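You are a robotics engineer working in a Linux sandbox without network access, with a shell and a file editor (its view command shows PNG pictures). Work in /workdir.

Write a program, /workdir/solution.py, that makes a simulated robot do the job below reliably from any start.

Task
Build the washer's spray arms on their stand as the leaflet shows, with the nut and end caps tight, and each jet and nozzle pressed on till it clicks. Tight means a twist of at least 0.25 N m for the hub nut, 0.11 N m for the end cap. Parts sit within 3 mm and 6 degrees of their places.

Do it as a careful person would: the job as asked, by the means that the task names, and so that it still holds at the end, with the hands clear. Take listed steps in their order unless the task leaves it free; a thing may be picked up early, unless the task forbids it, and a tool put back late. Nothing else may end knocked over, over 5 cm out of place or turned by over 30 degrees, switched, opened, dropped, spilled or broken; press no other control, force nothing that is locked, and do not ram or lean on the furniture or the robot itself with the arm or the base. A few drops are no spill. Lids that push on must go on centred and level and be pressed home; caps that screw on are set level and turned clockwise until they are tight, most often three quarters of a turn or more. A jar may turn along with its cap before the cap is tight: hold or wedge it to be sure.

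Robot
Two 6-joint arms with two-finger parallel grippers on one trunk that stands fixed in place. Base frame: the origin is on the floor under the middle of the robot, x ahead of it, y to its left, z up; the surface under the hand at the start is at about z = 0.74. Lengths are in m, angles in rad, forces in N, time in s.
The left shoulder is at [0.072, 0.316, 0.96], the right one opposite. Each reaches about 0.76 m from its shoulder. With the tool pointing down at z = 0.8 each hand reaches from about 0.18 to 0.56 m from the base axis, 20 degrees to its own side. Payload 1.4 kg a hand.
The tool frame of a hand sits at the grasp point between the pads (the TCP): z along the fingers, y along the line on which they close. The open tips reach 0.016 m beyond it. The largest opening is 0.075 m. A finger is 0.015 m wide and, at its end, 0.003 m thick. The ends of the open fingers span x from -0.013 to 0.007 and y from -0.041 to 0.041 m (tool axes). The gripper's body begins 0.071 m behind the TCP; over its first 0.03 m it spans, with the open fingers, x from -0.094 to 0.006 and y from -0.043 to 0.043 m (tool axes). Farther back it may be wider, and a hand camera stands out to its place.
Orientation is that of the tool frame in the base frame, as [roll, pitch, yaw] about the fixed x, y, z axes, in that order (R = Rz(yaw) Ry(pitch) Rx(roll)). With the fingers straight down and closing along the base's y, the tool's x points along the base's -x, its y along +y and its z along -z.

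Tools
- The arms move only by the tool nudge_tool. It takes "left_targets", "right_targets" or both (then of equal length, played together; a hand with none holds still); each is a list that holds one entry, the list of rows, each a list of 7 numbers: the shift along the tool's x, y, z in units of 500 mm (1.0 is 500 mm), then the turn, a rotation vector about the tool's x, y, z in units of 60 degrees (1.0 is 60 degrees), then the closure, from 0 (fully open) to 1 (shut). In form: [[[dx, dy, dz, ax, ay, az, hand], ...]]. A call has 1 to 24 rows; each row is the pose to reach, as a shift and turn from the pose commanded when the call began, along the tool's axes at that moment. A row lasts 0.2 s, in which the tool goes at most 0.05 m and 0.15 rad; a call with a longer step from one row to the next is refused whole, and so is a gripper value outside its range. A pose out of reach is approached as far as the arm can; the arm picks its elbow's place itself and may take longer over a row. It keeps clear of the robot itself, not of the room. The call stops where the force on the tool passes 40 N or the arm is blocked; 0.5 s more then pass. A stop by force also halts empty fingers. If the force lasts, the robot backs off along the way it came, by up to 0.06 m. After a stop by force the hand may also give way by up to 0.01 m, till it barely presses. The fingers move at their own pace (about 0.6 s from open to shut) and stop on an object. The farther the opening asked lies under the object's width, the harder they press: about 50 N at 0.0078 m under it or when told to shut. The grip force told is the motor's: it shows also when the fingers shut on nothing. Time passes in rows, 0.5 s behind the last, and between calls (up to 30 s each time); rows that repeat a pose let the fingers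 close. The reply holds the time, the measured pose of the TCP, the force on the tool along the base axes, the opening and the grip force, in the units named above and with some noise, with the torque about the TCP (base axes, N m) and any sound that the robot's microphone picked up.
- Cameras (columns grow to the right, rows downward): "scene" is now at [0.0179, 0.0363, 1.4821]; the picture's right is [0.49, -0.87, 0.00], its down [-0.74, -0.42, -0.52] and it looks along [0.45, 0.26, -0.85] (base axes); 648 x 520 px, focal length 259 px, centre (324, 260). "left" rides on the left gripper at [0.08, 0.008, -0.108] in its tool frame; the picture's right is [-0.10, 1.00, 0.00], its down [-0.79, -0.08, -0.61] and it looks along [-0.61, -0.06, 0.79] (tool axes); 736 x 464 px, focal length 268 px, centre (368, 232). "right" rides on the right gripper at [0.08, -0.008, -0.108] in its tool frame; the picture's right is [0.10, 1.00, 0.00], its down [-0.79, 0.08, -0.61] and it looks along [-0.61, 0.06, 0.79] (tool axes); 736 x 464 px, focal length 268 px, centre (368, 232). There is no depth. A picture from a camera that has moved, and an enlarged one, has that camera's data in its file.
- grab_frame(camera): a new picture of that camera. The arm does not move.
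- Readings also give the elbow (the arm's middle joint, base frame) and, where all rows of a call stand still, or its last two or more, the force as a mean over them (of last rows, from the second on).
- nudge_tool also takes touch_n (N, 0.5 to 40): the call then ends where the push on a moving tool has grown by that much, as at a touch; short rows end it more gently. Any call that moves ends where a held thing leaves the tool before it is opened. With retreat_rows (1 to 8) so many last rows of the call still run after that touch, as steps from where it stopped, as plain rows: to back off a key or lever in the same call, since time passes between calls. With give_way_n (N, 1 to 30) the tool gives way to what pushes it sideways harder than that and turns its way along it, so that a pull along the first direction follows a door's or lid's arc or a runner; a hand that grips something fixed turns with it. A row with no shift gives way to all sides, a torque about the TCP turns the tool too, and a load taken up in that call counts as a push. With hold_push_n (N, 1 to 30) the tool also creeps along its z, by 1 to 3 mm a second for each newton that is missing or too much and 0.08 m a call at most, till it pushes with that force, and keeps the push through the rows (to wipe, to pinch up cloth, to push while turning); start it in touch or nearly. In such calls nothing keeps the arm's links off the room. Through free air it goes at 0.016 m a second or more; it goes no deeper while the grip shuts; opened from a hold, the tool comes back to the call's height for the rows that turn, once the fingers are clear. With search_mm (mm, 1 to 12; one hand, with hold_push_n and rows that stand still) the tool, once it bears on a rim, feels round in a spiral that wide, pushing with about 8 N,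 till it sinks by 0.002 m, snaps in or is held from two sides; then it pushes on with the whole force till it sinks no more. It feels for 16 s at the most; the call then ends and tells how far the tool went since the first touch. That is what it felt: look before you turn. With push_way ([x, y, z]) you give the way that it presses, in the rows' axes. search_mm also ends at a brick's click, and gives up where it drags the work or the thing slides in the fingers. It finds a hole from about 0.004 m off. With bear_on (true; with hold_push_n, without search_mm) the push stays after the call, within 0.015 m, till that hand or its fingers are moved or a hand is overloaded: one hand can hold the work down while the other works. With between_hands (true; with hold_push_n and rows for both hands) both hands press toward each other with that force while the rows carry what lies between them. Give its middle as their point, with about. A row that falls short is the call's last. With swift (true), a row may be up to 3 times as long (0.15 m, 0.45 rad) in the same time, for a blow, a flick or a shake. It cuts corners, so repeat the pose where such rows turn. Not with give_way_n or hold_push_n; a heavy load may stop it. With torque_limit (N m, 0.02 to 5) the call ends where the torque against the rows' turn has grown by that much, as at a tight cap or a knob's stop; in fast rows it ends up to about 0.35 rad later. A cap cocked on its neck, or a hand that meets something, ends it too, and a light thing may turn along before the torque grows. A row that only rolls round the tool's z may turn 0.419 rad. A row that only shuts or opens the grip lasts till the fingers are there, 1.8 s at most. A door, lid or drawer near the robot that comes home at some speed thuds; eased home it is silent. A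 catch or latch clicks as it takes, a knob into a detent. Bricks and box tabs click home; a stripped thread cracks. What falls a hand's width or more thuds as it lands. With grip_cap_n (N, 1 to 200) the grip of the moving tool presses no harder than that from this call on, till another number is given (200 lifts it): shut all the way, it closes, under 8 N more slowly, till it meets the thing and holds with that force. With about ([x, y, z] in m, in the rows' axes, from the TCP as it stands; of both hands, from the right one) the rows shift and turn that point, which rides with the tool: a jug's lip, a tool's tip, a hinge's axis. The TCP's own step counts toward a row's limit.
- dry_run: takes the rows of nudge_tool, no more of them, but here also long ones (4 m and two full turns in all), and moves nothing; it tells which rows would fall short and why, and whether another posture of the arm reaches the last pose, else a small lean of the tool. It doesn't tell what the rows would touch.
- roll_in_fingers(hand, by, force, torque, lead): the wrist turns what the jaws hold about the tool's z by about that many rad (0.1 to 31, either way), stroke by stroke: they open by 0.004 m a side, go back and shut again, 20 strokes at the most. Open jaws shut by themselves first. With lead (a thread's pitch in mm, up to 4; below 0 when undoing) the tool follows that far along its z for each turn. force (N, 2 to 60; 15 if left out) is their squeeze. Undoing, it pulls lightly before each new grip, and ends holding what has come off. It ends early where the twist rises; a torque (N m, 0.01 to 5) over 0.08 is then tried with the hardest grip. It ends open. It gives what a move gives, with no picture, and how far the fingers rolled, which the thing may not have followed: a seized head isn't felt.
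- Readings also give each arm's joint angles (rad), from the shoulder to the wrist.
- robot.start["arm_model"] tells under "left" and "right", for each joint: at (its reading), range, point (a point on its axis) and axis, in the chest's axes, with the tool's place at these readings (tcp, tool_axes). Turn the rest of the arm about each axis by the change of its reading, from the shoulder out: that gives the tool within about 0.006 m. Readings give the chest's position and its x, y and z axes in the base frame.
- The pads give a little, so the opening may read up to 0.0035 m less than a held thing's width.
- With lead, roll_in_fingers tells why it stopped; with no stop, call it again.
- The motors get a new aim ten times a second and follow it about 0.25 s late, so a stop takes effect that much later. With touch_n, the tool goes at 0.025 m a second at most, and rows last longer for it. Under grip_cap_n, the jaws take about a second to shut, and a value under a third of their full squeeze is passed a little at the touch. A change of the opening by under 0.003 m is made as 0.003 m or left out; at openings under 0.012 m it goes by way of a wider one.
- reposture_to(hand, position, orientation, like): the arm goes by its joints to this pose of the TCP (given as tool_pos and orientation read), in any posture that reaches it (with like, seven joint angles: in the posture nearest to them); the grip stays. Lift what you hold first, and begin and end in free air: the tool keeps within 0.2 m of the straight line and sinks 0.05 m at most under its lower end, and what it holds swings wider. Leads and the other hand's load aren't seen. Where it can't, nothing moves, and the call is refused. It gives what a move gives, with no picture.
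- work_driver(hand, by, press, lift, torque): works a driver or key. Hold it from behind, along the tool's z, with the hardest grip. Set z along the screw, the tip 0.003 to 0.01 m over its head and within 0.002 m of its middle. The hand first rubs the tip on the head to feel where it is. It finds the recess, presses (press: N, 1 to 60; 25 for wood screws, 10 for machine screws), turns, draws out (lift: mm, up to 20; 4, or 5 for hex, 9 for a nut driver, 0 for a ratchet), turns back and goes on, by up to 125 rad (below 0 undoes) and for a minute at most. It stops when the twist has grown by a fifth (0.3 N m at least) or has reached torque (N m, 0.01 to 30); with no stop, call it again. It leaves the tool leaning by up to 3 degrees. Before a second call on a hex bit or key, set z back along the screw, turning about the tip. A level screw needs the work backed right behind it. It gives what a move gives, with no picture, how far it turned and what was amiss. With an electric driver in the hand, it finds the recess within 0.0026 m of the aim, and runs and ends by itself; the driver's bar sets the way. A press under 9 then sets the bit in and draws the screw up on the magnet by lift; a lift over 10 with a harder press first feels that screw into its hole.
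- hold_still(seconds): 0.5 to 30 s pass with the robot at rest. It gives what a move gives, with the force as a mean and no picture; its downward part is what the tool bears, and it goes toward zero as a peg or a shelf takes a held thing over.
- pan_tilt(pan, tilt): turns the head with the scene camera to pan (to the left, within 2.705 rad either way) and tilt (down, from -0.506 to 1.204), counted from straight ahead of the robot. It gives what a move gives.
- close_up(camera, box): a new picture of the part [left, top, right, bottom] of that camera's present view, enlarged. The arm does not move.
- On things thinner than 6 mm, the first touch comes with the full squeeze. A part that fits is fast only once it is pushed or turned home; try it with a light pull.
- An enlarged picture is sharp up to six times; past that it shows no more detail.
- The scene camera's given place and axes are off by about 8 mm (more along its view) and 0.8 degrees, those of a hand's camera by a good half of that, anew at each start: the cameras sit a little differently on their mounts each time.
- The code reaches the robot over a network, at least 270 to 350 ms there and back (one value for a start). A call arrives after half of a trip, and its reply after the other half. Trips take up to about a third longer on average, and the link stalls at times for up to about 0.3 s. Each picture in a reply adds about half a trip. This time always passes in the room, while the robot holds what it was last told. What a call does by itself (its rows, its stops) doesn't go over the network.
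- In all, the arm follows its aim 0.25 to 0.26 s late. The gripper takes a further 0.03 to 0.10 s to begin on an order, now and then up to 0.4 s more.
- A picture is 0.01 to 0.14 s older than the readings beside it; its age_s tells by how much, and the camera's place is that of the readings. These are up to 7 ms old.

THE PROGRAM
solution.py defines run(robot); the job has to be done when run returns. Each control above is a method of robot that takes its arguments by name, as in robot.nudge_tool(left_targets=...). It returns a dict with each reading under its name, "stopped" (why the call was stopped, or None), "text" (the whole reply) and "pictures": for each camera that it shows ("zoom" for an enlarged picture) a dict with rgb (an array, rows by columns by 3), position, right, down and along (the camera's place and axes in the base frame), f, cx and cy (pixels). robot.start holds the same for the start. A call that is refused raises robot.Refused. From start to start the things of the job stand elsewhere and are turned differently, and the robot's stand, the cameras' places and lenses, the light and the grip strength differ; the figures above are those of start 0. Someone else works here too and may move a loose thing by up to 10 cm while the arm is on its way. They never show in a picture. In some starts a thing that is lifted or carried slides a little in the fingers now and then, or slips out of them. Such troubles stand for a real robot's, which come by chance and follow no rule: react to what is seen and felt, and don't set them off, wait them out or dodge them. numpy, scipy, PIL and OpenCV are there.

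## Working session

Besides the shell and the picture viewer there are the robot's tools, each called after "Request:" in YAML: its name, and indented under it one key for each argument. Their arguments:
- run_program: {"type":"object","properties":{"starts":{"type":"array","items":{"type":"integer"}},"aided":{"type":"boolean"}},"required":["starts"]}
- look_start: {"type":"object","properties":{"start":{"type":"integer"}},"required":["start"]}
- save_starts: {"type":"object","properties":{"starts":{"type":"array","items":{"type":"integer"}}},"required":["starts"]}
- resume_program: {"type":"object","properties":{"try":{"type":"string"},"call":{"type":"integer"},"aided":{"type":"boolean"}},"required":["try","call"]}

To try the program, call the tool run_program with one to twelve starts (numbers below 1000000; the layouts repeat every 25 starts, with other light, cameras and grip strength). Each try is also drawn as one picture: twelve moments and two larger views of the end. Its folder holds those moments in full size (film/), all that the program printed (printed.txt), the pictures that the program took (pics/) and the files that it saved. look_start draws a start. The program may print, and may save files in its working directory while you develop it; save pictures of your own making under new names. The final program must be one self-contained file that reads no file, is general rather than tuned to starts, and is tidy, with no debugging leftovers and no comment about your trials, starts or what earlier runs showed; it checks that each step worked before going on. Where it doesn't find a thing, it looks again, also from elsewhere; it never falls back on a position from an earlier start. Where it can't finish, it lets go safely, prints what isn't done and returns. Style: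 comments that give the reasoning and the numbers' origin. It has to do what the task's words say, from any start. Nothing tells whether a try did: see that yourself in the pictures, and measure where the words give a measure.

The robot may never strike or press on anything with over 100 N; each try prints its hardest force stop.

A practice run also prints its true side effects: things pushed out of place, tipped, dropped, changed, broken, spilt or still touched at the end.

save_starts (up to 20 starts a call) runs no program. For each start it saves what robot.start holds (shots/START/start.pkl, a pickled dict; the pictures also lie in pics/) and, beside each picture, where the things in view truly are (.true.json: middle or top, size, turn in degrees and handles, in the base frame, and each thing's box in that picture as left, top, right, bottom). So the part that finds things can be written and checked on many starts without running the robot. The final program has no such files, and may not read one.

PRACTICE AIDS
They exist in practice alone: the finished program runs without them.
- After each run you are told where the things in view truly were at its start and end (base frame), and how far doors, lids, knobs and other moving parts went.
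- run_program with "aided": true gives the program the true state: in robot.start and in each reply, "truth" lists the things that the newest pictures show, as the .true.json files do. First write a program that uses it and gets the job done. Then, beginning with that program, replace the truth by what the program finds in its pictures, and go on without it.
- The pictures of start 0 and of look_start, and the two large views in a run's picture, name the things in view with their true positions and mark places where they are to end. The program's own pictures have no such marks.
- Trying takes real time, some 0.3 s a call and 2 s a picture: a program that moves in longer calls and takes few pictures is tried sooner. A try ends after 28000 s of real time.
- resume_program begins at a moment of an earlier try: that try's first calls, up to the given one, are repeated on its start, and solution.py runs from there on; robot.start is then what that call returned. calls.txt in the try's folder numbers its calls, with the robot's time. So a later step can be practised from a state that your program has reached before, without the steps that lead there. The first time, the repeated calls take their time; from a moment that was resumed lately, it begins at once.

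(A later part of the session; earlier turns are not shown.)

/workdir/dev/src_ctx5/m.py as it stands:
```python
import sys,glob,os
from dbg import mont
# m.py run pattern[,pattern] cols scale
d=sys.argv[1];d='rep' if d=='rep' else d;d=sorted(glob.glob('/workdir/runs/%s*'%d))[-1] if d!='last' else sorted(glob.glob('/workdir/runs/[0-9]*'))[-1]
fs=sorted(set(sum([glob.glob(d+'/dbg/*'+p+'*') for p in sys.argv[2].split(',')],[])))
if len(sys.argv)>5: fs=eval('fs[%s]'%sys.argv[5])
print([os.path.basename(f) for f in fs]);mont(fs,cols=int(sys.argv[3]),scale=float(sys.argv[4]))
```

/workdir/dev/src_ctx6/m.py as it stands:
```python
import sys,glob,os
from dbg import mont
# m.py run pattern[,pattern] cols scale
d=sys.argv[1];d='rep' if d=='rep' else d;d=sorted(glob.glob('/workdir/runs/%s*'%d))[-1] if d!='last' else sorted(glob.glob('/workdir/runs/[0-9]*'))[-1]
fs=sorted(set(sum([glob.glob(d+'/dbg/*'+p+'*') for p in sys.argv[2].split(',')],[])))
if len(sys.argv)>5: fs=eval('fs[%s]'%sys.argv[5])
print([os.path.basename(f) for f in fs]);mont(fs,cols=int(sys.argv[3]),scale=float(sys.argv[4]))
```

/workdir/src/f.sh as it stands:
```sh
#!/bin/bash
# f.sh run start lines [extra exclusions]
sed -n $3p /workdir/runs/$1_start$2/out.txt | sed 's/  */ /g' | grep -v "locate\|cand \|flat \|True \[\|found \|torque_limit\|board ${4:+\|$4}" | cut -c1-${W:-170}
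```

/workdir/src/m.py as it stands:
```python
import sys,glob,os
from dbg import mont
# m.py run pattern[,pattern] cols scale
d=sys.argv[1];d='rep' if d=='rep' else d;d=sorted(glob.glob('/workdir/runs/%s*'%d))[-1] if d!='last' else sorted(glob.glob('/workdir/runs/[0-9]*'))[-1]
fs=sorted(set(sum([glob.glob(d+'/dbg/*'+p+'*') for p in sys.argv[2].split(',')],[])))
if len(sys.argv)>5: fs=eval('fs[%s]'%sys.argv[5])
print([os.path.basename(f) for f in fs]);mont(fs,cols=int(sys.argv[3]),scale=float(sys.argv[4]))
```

```bash
cd /workdir/src; ./f.sh 030 13 728,775; ./f.sh 030 8 500,540 "settle "; python m.py 030_start13 noton 4 0.5
```

```text
 plan end cap 6.6 right tilts [40, 40] roomy 1 1 to None
 hover end cap 0.89 [ 2.9 -6.2 1. -0.2 0.4 -0.1]
 settle [ 0.9 3.3 0. 0.6 -0.3 0. ] [ 0. 0. -1. 0. 0. 1.86]
 settled [-0.6 -0. 0. -0.5 -0.8 0. ] high 16.4
 dip 10.4 -> [2.8 2.2 1.8] [-7.8, -8.0, 2.7]
 settled [-1. -0.3 0. -0.5 -0.8 0. ] high 7.8
 dip 7.8 -> [ 0.9 0.1 -0.2] [-5.2, -6.2, 1.5]
 shut 0.0269 54.9 [ 0.5 0.9 -0.3 0.7 0.9 -1.2]
 grip end cap 0.77 0.68 change [ 2.4 -0.7 -2.5 0.1 0. -0.1] middle [ 5.2 -0.7 10.4] sd [0.2 0.2 0.1 0.2 0.2 1.5] width 0.0269
 guide [0.69, 0.67, 0.65] [0.87] [-0.5 -2.7 -2.3 -0. 0.1 -1.1] sd [0.2 0.1 0.2 0.2 0.1 0.2]
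 grip end cap 0.81 0.77 change [-0.3 -0. -0.5 -0.2 -0.1 -0.1] middle [ 4.8 -0.7 9.9] sd [0.1 0.2 0.1 0.2 0.2 1.5] width 0.0269
 settle [ 6.9 -2.6 0. -0.5 -1.8 0. ] [ 0. 0. -1.1 0. 0. -2.4]
 settled [-0.7 -0.2 0. 0.6 -0.1 0. ] high 11.7
 guide [0.75, 0.69, 0.66] [0.82] [0.4 0.2 0. 0.1 0.1 0.2] sd [0.2 0.2 0.1 0.1 0.1 0.2]
 dip 6.6 -> [ 2.4 -1.1 0.1] [-3.8, 2.4, 1.7]
 settle [-0.3 0.7 0. 0.7 -0.2 0. ] [0. 0. 0. 0. 0. 0.66]
 settled [ 0.5 0.1 0. 0.2 -0.6 0. ] high 6.2
 dip 15.2 -> [ 1. 0.1 11.6] [-5.9, 1.6, 6.3]
 dip 11.6 -> [ 2.2 2.5 11.5] [-6.7, 1.1, 11.6]
 entered [ 2.2 2.5 11.5] [-6.7, 1.1, 11.6] 0.0269
 NOT ON 0
 guide [0.69, 0.67, 0.66] [0.86] [ 1.8 1.5 -2.1 0.1 0. 0.9] sd [0.2 0.1 0.2 0.1 0.1 0.2]
 grip end cap 0.83 0.76 change [-0.1 0.1 -0.1 -0.1 0.1 0.1] middle [ 4.7 -0.6 9.8] sd [0.2 0.2 0.1 0.2 0.2 1.5] width 0.0269
 settle [ 3.9 -0.7 0. -0. -1.1 0. ] [ 0. 0. 0. 0. -0.95 -5.52]
 settled [ 0.7 -0.2 0. 1.5 1.2 0. ] high 8.1
 guide [0.67, 0.67, 0.6] [0.8] [ 0.3 -0.8 -0. -0.2 0.2 -0. ] sd [0.2 0.1 0.1 0.1 0.1 0.2]
 settle [ 0.8 -0.9 0. 1.5 1.5 0. ] [ 0. 0. 0. 0. 0. -1.02]
 settled [-0.4 -0.2 0. 2. 2.1 0. ] high 8.9
 dip 17.9 -> [ 1.7 1. 12.2] [-4.5, 0.8, 7.2]
 dip 12.2 -> [ 3.4 4.2 11.5] [-7.7, 0.8, 13.6]
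 entered [ 3.4 4.2 11.5] [-7.7, 0.8, 13.6] 0.0269
 NOT ON 1
 guide [0.7, 0.66, 0.64] [0.86] [ 2.1 4.1 -2. 0.1 0. 1.4] sd [0.2 0.2 0.2 0.2 0.1 0.2]
 grip end cap 0.84 0.79 change [-0.1 0.1 0.3 -0.4 0.2 0. ] middle [ 4.6 -0.6 10.1] sd [0.2 0.2 0.1 0.2 0.2 1.5] width 0.0269
 settle [ 2.8 -1.1 0. -0.5 -1.4 0. ] [ 0. 0. 0. 0. -0.51 -4.05]
 settled [0.1 0.4 0. 1. 0.4 0. ] high 8.0
 guide [0.7, 0.66, 0.6] [0.8] [-0.3 -1.6 -0.3 -0.1 0.2 -0.2] sd [0.2 0.2 0.1 0.1 0.1 0.2]
 settle [ 0.9 -1.3 0. 1. 0.6 0. ] [ 0. 0. 0. 0. 0. -1.47]
 settled [-0.6 -0.4 0. 1.6 1.2 0. ] high 9.2
 dip 18.2 -> [ 2. 0.7 11.9] [-6.3, 0.5, 7.9]
 dip 11.9 -> [ 3.4 4. 11.2] [-8.0, 0.1, 13.9]
 entered [ 3.4 4. 11.2] [-8.0, 0.1, 13.9] 0.0269
 NOT ON 2
SETBACK the end cap does not go on [('fill', 2293), ('mount', 1812)]
=== checkpoint setback call 519 t 1019
 truth [('arm stand', [0.36, -0.201, 0.802], 0), ('bearing ring', [0.361, -0.202, 0.784], 0), ('wash arm', [0.36, -0.201, 0.804], 0), ('arm spacer', [0.359, -0.203, 0.818
 dip 8.6 -> [-6.9 0.5 1.3] [-0.4, 0.4, 4.1]
 hover end cap 0.91 [-0.9 -0.4 1.8 -0.4 0.3 0.1]
 settled [ 0.2 -0.3 0. 1.2 1.4 0. ] high 4.3
 dip 4.3 -> [-0.3 0.3 -0.1] [0.2, 0.6, 2.5]
 shut 0.0267 54.3 [-0.3 0.4 -0.2 -1.1 -1.4 3.3]
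 grip end cap 0.85 0.79 change [ 2.3 0.4 -2. -0.3 -0.1 0.1] middle [ 4.7 0.3 11.4] sd [0.2 0.2 0.1 0.1 0.2 1.5] width 0.0267
 guide [0.71, 0.71, 0.71] [0.39, 0.91] [-3.3 -2. 1.4 -0.1 0.3 -0.7] sd [0.2 0.5 0.6 0.2 0.2 0.1]
 grip end cap 0.81 0.78 change [-0.2 0.2 -0.1 -0.1 -0. 0. ] middle [ 4.4 0.6 11.3] sd [0.1 0.3 0.1 0.1 0.2 1.5] width 0.0267
 settled [ 0.4 -0.2 0. -0.6 -1.1 0. ] high 7.4
 guide [0.72, 0.68, 0.64] [0.83] [-0.7 0.2 0.7 -0. 0. -0.2] sd [0.2 0.3 0.4 0.1 0.1 0.1]
 settled [-0.3 -0.1 0. -0.6 -1. 0. ] high 7.4
 dip 16.4 -> [ 0.9 -1.2 11. ] [-4.1, 10.2, 3.1]
 dip 11.0 -> [ 1.5 -2.7 10.3] [-4.2, 9.4, 4.4]
 entered [ 1.5 -2.7 10.3] [-4.2, 9.4, 4.4] 0.0267
 NOT ON 0
 guide [0.76, 0.74, 0.73] [0.9] [ 1.1 -0.9 3.2 -0.1 0.1 0.2] sd [0.3 0.5 0.6 0.2 0.2 0.1]
 grip end cap 0.82 0.77 change [ 0.3 -0. -0.4 0.2 0.3 -0.1] middle [ 4.7 0.5 10.9] sd [0.1 0.3 0.1 0.1 0.2 1.5] width 0.0267
 settled [ 0.7 -0.7 0. -0.6 0.2 0. ] high 16.1
 dip 10.1 -> [ 0.2 -1.2 2.4] [-2.3, 4.8, 1.5]
 settled [ 0.5 -0.6 0. -0.5 0.3 0. ] high 8.4
 guide [0.62, 0.62, 0.58] [0.85] [-0.3 1.3 -1.8 0.1 0.3 0.1] sd [0.3 0.5 0.5 0.2 0.1 0.1]
 settled [ 0.3 0.7 0. -0.6 0.5 0. ] high 11.0
 dip 20.0 -> [ 0.1 -1.4 11.4] [-3.8, 6.0, 3.0]
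 dip 11.4 -> [ 0.1 -1.8 10.3] [-6.0, 10.8, 6.2]
 entered [ 0.1 -1.8 10.3] [-6.0, 10.8, 6.2] 0.0267
 NOT ON 1
 guide [0.73, 0.72, 0.68] [0.44, 0.9] [ 1.6 -1.1 3.5 -0. 0.2 0.4] sd [0.3 0.5 0.5 0.2 0.2 0.1]
 grip end cap 0.81 0.8 change [-0.2 -0.1 -0.1 0. 0.3 -0.1] middle [ 4.5 0.5 10.9] sd [0.1 0.3 0.1 0.1 0.2 1.5] width 0.0267
 settled [ 1.8 -0.4 0. -0.6 -0.3 0. ] high 9.4
 guide [0.69, 0.68, 0.66] [0.86] [-0.1 0.5 -2. 0. 0.1 -0. ] sd [0.3 0.4 0.5 0.1 0.1 0.1]
 settled [ 0.5 -0.9 0. -0.8 0.5 0. ] high 12.5
 dip 21.5 -> [-0.1 0.3 12.1] [-3.0, 5.2, 3.7]
 dip 12.1 -> [-0. 0.1 10.8] [-4.2, 8.8, 5.1]
 entered [-0. 0.1 10.8] [-4.2, 8.8, 5.1] 0.0267
 NOT ON 2
SETBACK the end cap does not go on [('fill', 2293), ('mount', 1812)]
['0350_155_noton.jpg', '0490_188_noton.jpg', '0504_199_noton.jpg', '0518_210_noton.jpg', '0565_228_noton.jpg', '0581_239_noton.jpg', '0596_250_noton.jpg']
```

View /workdir/pics/a.png

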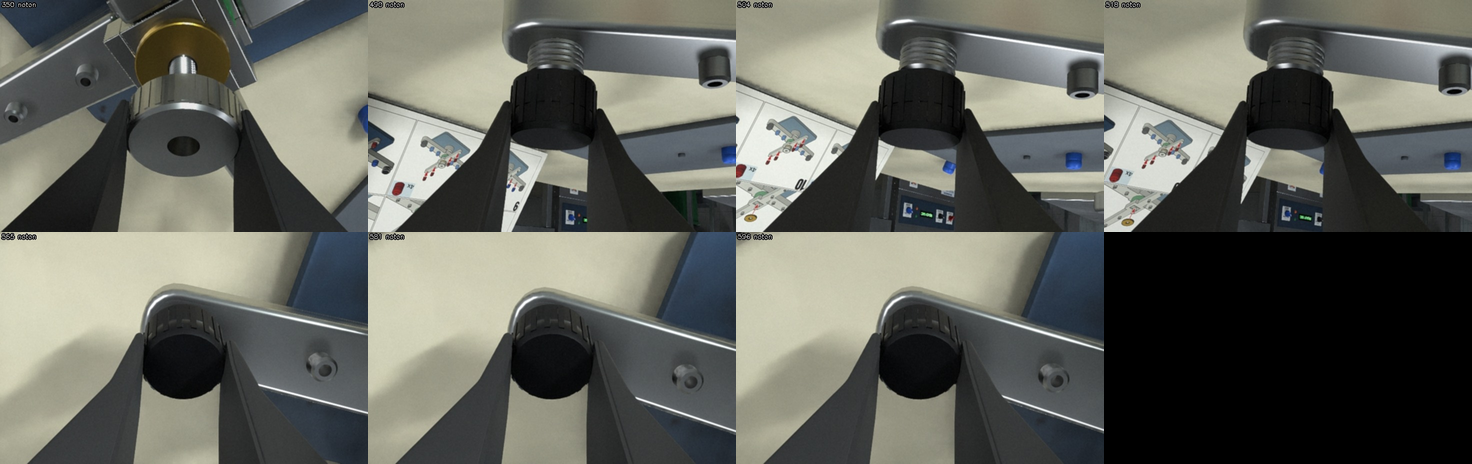

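```bash
cd /workdir/src; wc -l *.py; cat a_geo.py b_vis.py c_parts.py
```

```text
    80 a_geo.py
   278 b_vis.py
    89 c_parts.py
   346 d_arm.py
    24 dbg.py
   211 e_plan.py
     4 ed.py
    78 f_cal.py
    21 fake.py
    91 g_find.py
   243 h_bench.py
    66 harness.py
   257 i_hands.py
   237 j_mount.py
   267 k_survey.py
   151 l_job.py
    15 lay.py
     9 lint.py
     7 m.py
     4 r1.py
    13 r2.py
    28 replay.py
    43 shp.py
    61 shp2.py
     4 sv.py
    14 t1.py
     6 t10.py
     5 t11.py
    14 t12.py
    26 t13.py
    16 t14.py
    14 t15.py
    17 t16.py
    13 t17.py
    24 t18.py
    10 t19.py
     9 t2.py
    28 t20.py
    15 t21.py
    11 t22.py
    15 t23.py
    15 t24.py
    21 t25.py
     7 t26.py
    20 t27.py
    17 t28.py
    20 t29.py
    14 t3.py
    21 t30.py
    19 t31.py
    11 t4.py
    20 t5.py
     5 t6.py
    17 t7.py
    19 t8.py
    10 t9.py
    21 x_truth.py
    74 y_e10.py
    67 y_e11.py
    74 y_e12.py
    74 y_e13.py
    69 y_e14.py
    45 y_e7.py
    31 y_e8.py
    31 y_e9.py
    17 y_p1.py
    17 y_run.py
    22 y_s1.py
  3642 total
import itertools

import cv2
import numpy as np
from scipy.spatial import ConvexHull
from scipy.spatial.transform import Rotation

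MM, DEG = 1e-3, np.pi / 180
UP = np.array([0., 0., 1.])
TABLE = 0.74


class Trouble(Exception):
    """A step did not work out; the caller looks again and retries, or gives up."""


class OutOfReach(Trouble):
    """The hand cannot get as far as planned."""


# ---------------------------------------------------------------- geometry

def turn(axis, angle):
    """Rotation matrices about x, y or z (0, 1, 2); the angle may be an array."""
    i, j = (axis + 1) % 3, (axis + 2) % 3
    R = np.zeros(np.shape(angle) + (3, 3))
    R[..., axis, axis] = 1
    R[..., i, i] = R[..., j, j] = np.cos(angle)
    R[..., j, i] = np.sin(angle)
    R[..., i, j] = -np.sin(angle)
    return R


def rx(angle): return turn(0, angle)
def ry(angle): return turn(1, angle)
def rz(angle): return turn(2, angle)
def rotm(vector): return Rotation.from_rotvec(vector).as_matrix()
def rotvec(R): return Rotation.from_matrix(R).as_rotvec()
def norm(v): return np.linalg.norm(v, axis=-1)
def unit(v): return v / np.maximum(norm(v), 1e-12)[..., None]
def angle_between(a, b): return np.arccos(np.clip(np.sum(unit(a) * unit(b), -1), -1, 1))
def heading_of(v): return np.arctan2(v[..., 1], v[..., 0])


def pose(R=np.eye(3), p=(0, 0, 0)):
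    """4 x 4 poses from rotations and positions, which may be stacks."""
    T = np.zeros(np.broadcast_shapes(np.shape(R)[:-2], np.shape(p)[:-1]) + (4, 4))
    T[..., :3, :3], T[..., :3, 3], T[..., 3, 3] = R, p, 1
    return T


def inv(T):
    R = np.swapaxes(T[..., :3, :3], -1, -2)
    return pose(R, -(R @ T[..., :3, 3:])[..., 0])


def apply(T, X):
    """Points carried by one pose, or rows of points by a stack of poses."""
    origin = T[:3, 3] if T.ndim == 2 else T[..., None, :3, 3]
    return np.asarray(X) @ np.swapaxes(T[..., :3, :3], -1, -2) + origin


def shift(T, d): return pose(T[..., :3, :3], T[..., :3, 3] + d)
def moved(T, x): return pose(rotm(x[3:]) @ T[:3, :3], T[:3, 3] + x[:3])
def diff(T, T0): return np.r_[T[:3, 3] - T0[:3, 3], rotvec(T[:3, :3] @ T0[:3, :3].T)]
def blend(A, B, s): return moved(A, s * diff(B, A))


def steps(A, B, length, angle):
    """Poses from behind A up to B, in steps no longer than these."""
    d = diff(B, A)
    n = int(max(norm(d[:3]) / length, norm(d[3:]) / angle)) + 1
    return [moved(A, d * (i + 1) / n) for i in range(n)]


def stiffness(R, shifts, turns):
    """Weight matrix of a pose that is known to these spreads along the axes R."""
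    W = np.kron(np.eye(2), R)
    return W @ np.diag(np.r_[np.ones(3) * shifts, np.ones(3) * turns] ** -2.) @ W.T

from a_geo import *
# ---------------------------------------------------------------- shapes

CREASE, OUTLINE, HOLE = range(3)


class Solid:
    """A convex piece. Its edges show as the outline, and where it folds by more than `crease`."""

    def __init__(self, points, crease=0.5, weight=1.):
        hull = ConvexHull(points)
        self.points, self.weight = points[hull.vertices], weight
        self.planes = np.unique(hull.equations.round(6), axis=0)
        normals = hull.equations[:, :3]
        face, corner = np.divmod(np.arange(3 * len(normals)), 3)
        other = hull.neighbors.ravel()
        fold = angle_between(normals[face], normals[other])
        keep = (face < other) & (fold > 2e-3)
        face, corner = face[keep], corner[keep]
        self.a, self.b = (points[hull.simplices[face, (corner + k) % 3]] for k in (1, 2))
        self.n1, self.n2, self.sharp = normals[face], normals[other[keep]], fold[keep] > crease

    def edges(self, eye):
        """Both ends, the outward direction and the sort of each edge that faces the eye."""
        f1, f2 = (np.sum((eye - self.a) * n, 1) > 0 for n in (self.n1, self.n2))
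        k = (f1 != f2) | (f1 & f2 & self.sharp)
        return self.a[k], self.b[k], (self.n1 + self.n2)[k], np.where(f1 != f2, OUTLINE, CREASE)[k]

    def hides(self, X, eye):
        """Which lines of sight pass through the piece (shrunk by 0.2 mm, to spare its own skin)."""
        near = X @ self.planes[:, :3].T + self.planes[:, 3] + 0.2 * MM
        far = self.planes[:, :3] @ eye + self.planes[:, 3] + 0.2 * MM
        t = near / np.where(np.abs(near - far) < 1e-12, 1e-12, near - far)
        enter = np.where(near > 0, np.where(far > 0, 2, t), 0).max(1)
        leave = np.where((far > 0) & (near <= 0), t, 1).min(1)
        return enter < leave


class Rim:
    """A level loop on a face that looks up (facing 1), down (-1) or outward (0): the rim of a
    hole, or a groove. A blind hole is darker than the face."""

    def __init__(self, points, facing=1, weight=2., blind=True):
        self.points, self.weight, self.sort = points, weight, HOLE if blind else CREASE
        self.normals = facing * UP if facing else unit(points - points.mean(0))

    def edges(self, eye):
        a, b = self.points, np.roll(self.points, -1, 0)
        k = np.sum(unit(eye - a) * self.normals, 1) > 0.15
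        return a[k], b[k], (a.mean(0) - (a + b) / 2)[k], np.full(k.sum(), self.sort)

    def hides(self, X, eye):
        return np.zeros(len(X), bool)


# The builders take millimetres.
def circle(r, z, x=0., n=32):
    a = np.arange(n) * 2 * np.pi / n
    return np.c_[x + r * np.cos(a), r * np.sin(a), np.full(n, z)] * MM


def oblong(a, b, z, r=0.):
    """A rectangle of half sides a and b, its corners rounded by r."""
    t = np.linspace(0, np.pi / 2, 6 if r else 1)
    return np.vstack([np.c_[sx * (a - r) + r * np.cos(t + k * np.pi / 2),
                            sy * (b - r) + r * np.sin(t + k * np.pi / 2), np.full(len(t), z)]
                      for k, (sx, sy) in enumerate(((1, 1), (-1, 1), (-1, -1), (1, -1)))]) * MM


def lathe(*profile, x=0., n=32, **looks):
    return Solid(np.vstack([circle(r, z, x, n) for r, z in profile]), **looks)


def stack(*layers, **looks):
    return Solid(np.vstack(layers), **looks)


# ---------------------------------------------------------------- pictures

def camera_pose(picture):
    axes = np.c_[picture['right'], picture['down'], picture['along']]
    return pose(rotm(rotvec(axes)), picture['position'])


class View:
    """A picture with its camera's pose, and the shapes known to stand in the way."""

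    def __init__(self, image, f, centre, T, hiders=(), valid=None):
        self.image, self.f, self.centre, self.T = image, f, np.asarray(centre), T
        self.hiders, self.size = list(hiders), np.array(image.shape[1::-1])
        self.valid = np.ones(image.shape[:2], np.uint8) if valid is None else valid

    @classmethod
    def of(cls, picture, T, hiders=()):
        image = cv2.GaussianBlur(np.asarray(picture['rgb'], np.float32), (0, 0), 0.7)
        return cls(image, picture['f'], (picture['cx'] - 0.5, picture['cy'] - 0.5), T, hiders)

    @property
    def eye(self):
        return self.T[:3, 3]

    def project(self, X):
        c = apply(inv(self.T), X)
        return c[..., :2] / np.maximum(c[..., 2:], 1e-3) * self.f + self.centre

    def ray(self, uv):
        uv = (np.asarray(uv, float) - self.centre) / self.f
        return np.concatenate([uv, np.ones_like(uv[..., :1])], -1) @ self.T[:3, :3].T

    def on_level(self, uv, z):
        d = self.ray(uv)
        return self.eye + d * (z - self.eye[2]) / d[..., 2:]

    def shows(self, uv):
        inside = np.all((uv > 2) & (uv < self.size - 3), -1)
        u, v = np.moveaxis(np.clip(uv, 0, self.size - 1).astype(int), -1, 0)
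        return inside & (self.valid[v, u] > 0)

    def patch(self, X, half, grain, along=None):
        """What a camera at the same place would show round X, with `grain` metres a pixel: aimed
        at X, or along a given way. Straight down gives a plan, in which sizes are true."""
        along = unit(X - self.eye) if along is None else along
        down = unit(np.cross(along, self.T[:3, 0]))
        R = np.c_[np.cross(down, along), down, along]
        at, n = (X - self.eye) @ R / grain, 2 * int(half / grain) + 1
        lens = lambda f, c: np.array([[f, 0, c[0]], [0, f, c[1]], [0, 0, 1]])
        H = lens(self.f, self.centre) @ self.T[:3, :3].T @ R @ np.linalg.inv(lens(at[2], n // 2 - at))
        depth = max((X - self.eye) @ self.T[:3, 2], 0.05)
        smooth = cv2.GaussianBlur(self.image, (0, 0), 0.55 * self.f * grain / depth)
        flags = cv2.INTER_LINEAR | cv2.WARP_INVERSE_MAP
        image = cv2.warpPerspective(smooth, H, (n, n), flags=flags, borderMode=cv2.BORDER_REPLICATE)
        valid = cv2.erode(cv2.warpPerspective(self.valid, H, (n, n), flags=flags), np.ones((5, 5)))
        view = View(image, at[2], n // 2 - at[:2], pose(R, self.eye), (), valid)
        for shape, T in self.hiders:
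            corners = [view.project(apply(T, piece.points)) for piece in shape]
            pieces = [piece for piece, uv in zip(shape, corners) if uv.max(0).min() > 0 and uv.min(0).max() < n]
            view.hiders += [(pieces, T)] if pieces else []
        return view

    def behind(self, hiders):
        return View(self.image, self.f, self.centre, self.T, hiders, self.valid)


def sample(image, uv):
    m = uv.astype(np.float32).reshape(-1, uv.shape[-2], 2)
    out = cv2.remap(image, m[..., 0], m[..., 1], cv2.INTER_LINEAR, borderMode=cv2.BORDER_REPLICATE)
    return out.reshape(uv.shape[:-1] + image.shape[2:])


def visible_edges(shape, T, view, count):
    """Points spread over the edges that the view should show: on the shape, in the picture,
    the outward normal there, and the sort of edge."""
    eye = apply(inv(T), view.eye)
    edges = [piece.edges(eye) for piece in shape]
    owner = np.repeat(np.arange(len(shape)), [len(e[0]) for e in edges])
    a, b, out, sort = (np.concatenate(column) for column in zip(*edges))
    if not len(a):
        return a, a[:, :2], a[:, :2], sort
    seen = norm(np.cross(b - a, unit(a - eye))) / norm(a - eye)
    length = np.r_[0, np.cumsum(seen * np.array([piece.weight for piece in shape])[owner])]
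    at = (np.arange(count) + 0.5) / count * length[-1]
    k = np.searchsorted(length, at) - 1
    X = a[k] + (b - a)[k] * ((at - length[k]) / np.diff(length)[k])[:, None]
    W = apply(T, X)
    uv = view.project(W)
    along, outward = (view.project(apply(T, X + 1e-4 * unit(d[k]))) - uv for d in (b - a, out))
    normal = unit(along[:, ::-1] * [1, -1])
    normal[np.sum(normal * outward, 1) < 0] *= -1
    ok = view.shows(uv) & ((W - view.eye) @ view.T[:3, 2] > 0.02)
    for i, piece in enumerate(shape):
        test = ok & (owner[k] != i)
        ok[test] = ~piece.hides(X[test], eye)
    for other, place in view.hiders:
        there, from_there = apply(inv(place), W), apply(inv(place), view.eye)
        for piece in other:
            ok[ok] = ~piece.hides(there[ok], from_there)
    return X[ok], uv[ok], normal[ok], sort[k][ok]


def gradient(image):
    return [cv2.Sobel(image, cv2.CV_32F, *d, scale=1 / 8) for d in ((1, 0), (0, 1))]


class Search:
    """Slides a shape's edges over a patch and rates how well their directions agree with the
    picture's, from 0 for chance to 1. Contrast counts only up to a few grey levels a pixel,
    so dim edges weigh as much as highlights. `tint` mixes the colours so that the part is
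    brighter than its ground; then its outline has a known sign, as the rim of a hole has.
    The rating falls if less than the share `least` of the edges is in view."""

    def __init__(self, patch, tint=None, floor=1.5, least=0.125):
        self.patch, self.tinted, self.least = patch, tint is not None, least
        gx, gy = gradient(patch.image)
        power = (gx * gx + gy * gy).mean(2) + floor ** 2
        fields = [((gx * gx - gy * gy).mean(2) / power, 2 * (gx * gy).mean(2) / power)]
        for mix in (tint if self.tinted else (0, 0, 0), (1 / 3,) * 3):
            x, y = gx @ np.float32(mix), gy @ np.float32(mix)
            size = -np.sqrt(x * x + y * y + floor ** 2)
            fields.append((x / size, y / size))
        self.fields = [np.dstack(f) * patch.valid[..., None] for f in fields]

    def map(self, shape, T, reach, count=160):
        """The rating for each shift by up to `reach` pixels."""
        _, uv, normal, sort = visible_edges(shape, T, self.patch, count)
        if not self.tinted:
            sort = np.where(sort == OUTLINE, CREASE, sort)
        doubled = np.c_[normal[:, 0] ** 2 - normal[:, 1] ** 2, 2 * normal.prod(1)]
        weights = np.where(sort[:, None] == CREASE, doubled, normal).astype(np.float32)
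        fields = [np.pad(f, ((reach,) * 2, (reach,) * 2, (0, 0))) for f in self.fields]
        n = 2 * reach + 1
        total = np.zeros((n, n), np.float32)
        for (u, v), w, s in zip(np.rint(uv).astype(int), weights, sort):
            total += fields[s][v:v + n, u:u + n] @ w
        return total / max(len(uv), count * self.least)

    def best(self, shape, T, reach, count=160):
        """The best rating within `reach` metres across the line of sight, and its pose."""
        view = self.patch
        grain = (T[:3, 3] - view.eye) @ view.T[:3, 2] / view.f
        pixels = int(reach / grain)
        rating = self.map(shape, T, pixels, count)
        v, u = np.unravel_index(rating.argmax(), rating.shape)
        return rating.max(), shift(T, view.T[:3, :2] @ [u - pixels, v - pixels] * grain)


def nearest_edges(view, uv, normal, sort, reach, tint):
    """The sharpest edge within `reach` pixels across each point, nearer ones preferred;
    and its strength in grey levels a pixel."""
    step = max(0.5, reach / 16)
    d = np.arange(-reach - 2 * step, reach + 2.01 * step, step)
    line = uv[:, None] + d[:, None] * normal[:, None]
    aside = max(1, step) * normal[:, None, ::-1] * [-1, 1]
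    profile = sum(sample(view.image, line + k * aside) for k in (-1, 0, 1)) / 3
    drop = (profile[:, :-2] - profile[:, 2:]) / 2 / min(step, 1.5)
    slope = norm(drop) / np.sqrt(3)
    slope[sort == HOLE] = np.maximum(drop[sort == HOLE].mean(2), 0)
    if tint is not None:
        slope[sort == OUTLINE] = np.maximum(drop[sort == OUTLINE] @ tint, 0)
    d, mid = d[2:-2], slope[:, 1:-1]
    peak = (mid >= slope[:, :-2]) & (mid > slope[:, 2:])
    k = np.where(peak, np.sqrt(mid) * np.exp(-0.7 * (d / reach) ** 2), 0).argmax(1)
    rows = np.arange(len(k))
    left, top, right = (slope[rows, k + i] for i in range(3))
    fine = np.clip(0.5 * (left - right) / np.minimum(left - 2 * top + right, -1e-6), -0.5, 0.5)
    return uv + (d[k] + step * fine)[:, None] * normal, np.where(peak[rows, k], top, 0)


def refine(views, shape, T, expected, prior, reaches, tint=None, count=300):
    """Pulls the pose on to the pictures' edges, with an ever shorter reach (Gauss-Newton,
    with outliers weighed down). Gives the pose, the share of edge points met, and the
    pose's weight matrix."""
    H, share = prior, 0.
    for reach in reaches:
        found = []
        for view in views:
            X, uv, normal, sort = visible_edges(shape, T, view, count)
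            if len(X) >= 8:
                pixels = max(2., reach * view.f / norm(apply(T, X.mean(0)) - view.eye))
                at, slope = nearest_edges(view, uv, normal, sort, pixels, tint)
                found.append((view, X, at, normal, np.clip(slope - 0.5, 0, 1), pixels))
        for tolerance in (0.6, 0.4, 0.25, 0.18) if found else ():
            H, pull, met = prior.copy(), -prior @ diff(T, expected), []
            for view, X, at, normal, trust, pixels in found:
                W = apply(T, X)
                miss = np.sum((at - view.project(W)) * normal, 1)
                c = apply(inv(view.T), W)
                g = np.c_[normal, -np.sum(normal * c[:, :2], 1) / c[:, 2]] * view.f / c[:, 2:]
                g = g @ view.T[:3, :3].T
                J = np.c_[g, np.cross(W - T[:3, 3], g)]
                scale = max(0.5, pixels * tolerance)
                # Neighbouring points err alike, so a picture counts as 40 points at most.
                w = trust / (1 + (miss / scale) ** 2) ** 2 / scale ** 2 * min(1, 40 / len(miss))
                H += J.T @ (J * w[:, None])
                pull += J.T @ (miss * w)
                met.append((np.abs(miss) < max(1., 0.3 * pixels)) & (trust > 0.3))
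            T, share = moved(T, np.linalg.solve(H, pull)), np.concatenate(met).mean()
    return T, share, H

from b_vis import *
# ---------------------------------------------------------------- the kit
# Sizes are in mm, as measured in close-ups. A part's origin is the middle of its underside,
# z is its axis, and x runs along an arm or along the stand's plate.

class Kind:
    def __init__(self, name, shape, width, height, bite, tint=None, length=None, kg=0.):
        self.name, self.shape, self.tint, self.kg = name, shape, tint, kg
        self.width, self.height = width * MM, height * MM     # where the fingers take it
        self.bite = bite * MM                                 # fingertips above its underside
        self.round = length is None
        self.radius = (width if self.round else length) / 2 * MM
        self.most_tilt = np.pi if self.round else 35 * DEG     # past that the camera meets an arm's end
        self.reversible = name in ('bearing ring', 'spacer', 'thrust washer')
        self.convincing = 0.62 if self.round else 0.38      # a rating that chance edges do not reach
        self.lookalike = {'bearing ring': 0.22, 'thrust washer': 0.14, 'hub nut': 0.06, 'end cap': 0.03}.get(name, 0)
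        self.edge_count = 240 if self.round else 800
        self.points = np.vstack([piece.points for piece in shape])
        along = np.linspace(-1, 1, 15) * self.radius
        self.skin = self.points[::3] if self.round else np.array(
            [(x, y * self.width / 2, z * self.height) for x in along for y in (-1, 1) for z in (0, 1)])
        self.feet = self.points if self.round else np.vstack([self.points, np.outer(np.linspace(-1, 1, 41), [self.radius, 0, 0])])


def blade(root, root_width, tip, tip_width, corner, height, side):
    """One wing of a spray arm: tapered, with round corners, its edges filleted by 3 mm."""
    a, layers = np.linspace(0, np.pi / 2, 5), []
    for z, inset in ((0, 3), (0.9, 0.9), (3, 0), (height - 3, 0), (height - 0.9, 0.9), (height, 3)):
        r, w = corner - inset, root_width / 2 - inset
        half = np.vstack([np.c_[tip - corner + r * np.cos(a), tip_width / 2 - corner + r * np.sin(a), np.full(len(a), z)],
                          [root, w, z]])
        layers += [half, half * [1, -1, 1]]
    return Solid(np.vstack(layers) * [side, 1, 1] * MM, crease=2, weight=0.4)


def spout(x, r, bore, foot, top):
    """A nipple or a threaded neck on an arm, chamfered by 1 mm."""
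    return [lathe((r, foot), (r, top - 1.05), (r - 1.05, top), x=x, n=20), Rim(circle(bore, top, x, 20), weight=3)]


def plug(r):
    """A jet or a nozzle: a chamfered top with a small bore, a groove, and the socket underneath."""
    return [lathe((r, 0), (r, 14.6), (r - 2, 18), crease=0.7), Rim(circle(1.75, 18, n=16)),
            Rim(circle(r, 9), 0, 1, False), Rim(circle(r - 2.9 if r > 9 else r - 2.3, 0), -1, 1)]


def hoop(r, bore, height):
    return [lathe((r, 0), (r, height)), Rim(circle(bore, height), 1, 1, False), Rim(circle(bore, 0), -1, 1, False)]


JET_X, NECK_X, NOZZLE_X = (-97.9, -51.8, 51.8, 97.9), (-152, 152), (-119.1, -62.6, 62.6, 119.1)
BLUE, RED, GREEN, GOLD, DARK = (-.6, 0, .6), (.6, -.3, -.3), (-.6, .9, -.3), (.4, .2, -.6), (-1 / 3,) * 3

STAND = Kind('stand', [
    stack(oblong(100, 70, 3.5, 15), oblong(100, 70, 13.2, 15), oblong(99, 69, 14.2, 14), crease=2),
    lathe((25.2, 14.2), (25.2, 39.4)),
    stack(oblong(14, 9, 40), oblong(14, 9, 97.3), oblong(11.6, 6.6, 101.4), crease=1.2),
    lathe((4.9, 101.4), (4.9, 121), (3.6, 123), n=20, crease=2)], 18, 101, 44, length=245)
RING = Kind('bearing ring', hoop(26, 18, 8.6), 52, 8.6, 1.)
SPACER = Kind('spacer', hoop(23, 18, 19), 46, 19, 4., GREEN)
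WASHER = Kind('thrust washer', hoop(18, 5.7, 4), 36, 4, -1.5, GOLD)
NUT = Kind('hub nut', [lathe((19, 6), (19, 18.7), (17.8, 20)), lathe((10, 0), (10, 6)),
                       Rim(circle(5.3, 20), 1, 3, False), Rim(circle(5.3, 0), -1, 3, False)], 38, 20, 5.)
CAP = Kind('end cap', [lathe((14.5, 0), (14.5, 15.5), (13.2, 18), crease=0.8),
                       Rim(circle(10.5, 0), -1, weight=1)], 28, 18, 4.)
JET = Kind('jet', plug(9.5), 19, 18, 3.5, BLUE)
NOZZLE = Kind('nozzle', plug(7.6), 15.2, 18, 3.5, RED)
WASH_ARM = Kind('wash arm', sum(
    [spout(x, 5.05, 2.4, 20, 27.8) for x in JET_X] + [spout(x, 9.1, 6, 20, 29.9) for x in NECK_X],
    [stack(oblong(24, 24, 0), oblong(24, 24, 20)), Rim(oblong(14.5, 9.6, 20), blind=False),
     blade(24, 38, 170, 31, 13, 20, 1), blade(24, 38, 170, 31, 13, 20, -1)]), 48, 20, 4., length=340, kg=0.3)
RINSE_ARM = Kind('rinse arm', sum(
    [spout(x, 4.1, 1.9, 14, 21.9) for x in NOZZLE_X],
    [stack(oblong(22, 22, 0), oblong(22, 22, 14)), Rim(oblong(9.6, 14.6, 14), blind=False),
     blade(22, 24.2, 135, 19.7, 7, 14, 1), blade(22, 24.2, 135, 19.7, 7, 14, -1)]), 44, 14, 2.5, length=270, kg=0.15)


def block(x, y, a, b, top, corner=0):
    return Solid(np.vstack([oblong(a, b, z, corner) for z in (0, top)]) + [x * MM, y * MM, 0], crease=2)


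# The parts lie on and round two boards, left and right of the stand; x points toward the leaflet.
BOARD = [block(0, 0, 175, 110, 8, 12)]
BOARD_Y = (0.305, -0.305)
RESTS = ([block(x, -75, 4, 25, 18) for x in (-110, 110)],
         [block(x, 75, 4, 25, 18) for x in (-85, 85)] + [block(-40, -55, 9, 9, 18, 8)])
PEGS = ([block(x, -10, 4, 4, 13) for x in (-135, -75, -15, 45)] + [block(x, 55, 7, 7, 12, 6) for x in (-135, -70)],
        [block(x, 15, 3, 3, 13) for x in (-135, -75, -15, 45)] + [block(-40, -55, 4, 4, 24)])
LEAFLET = [block(270, 0, 75, 213, 310)]     # stands behind the gap between the boards
```

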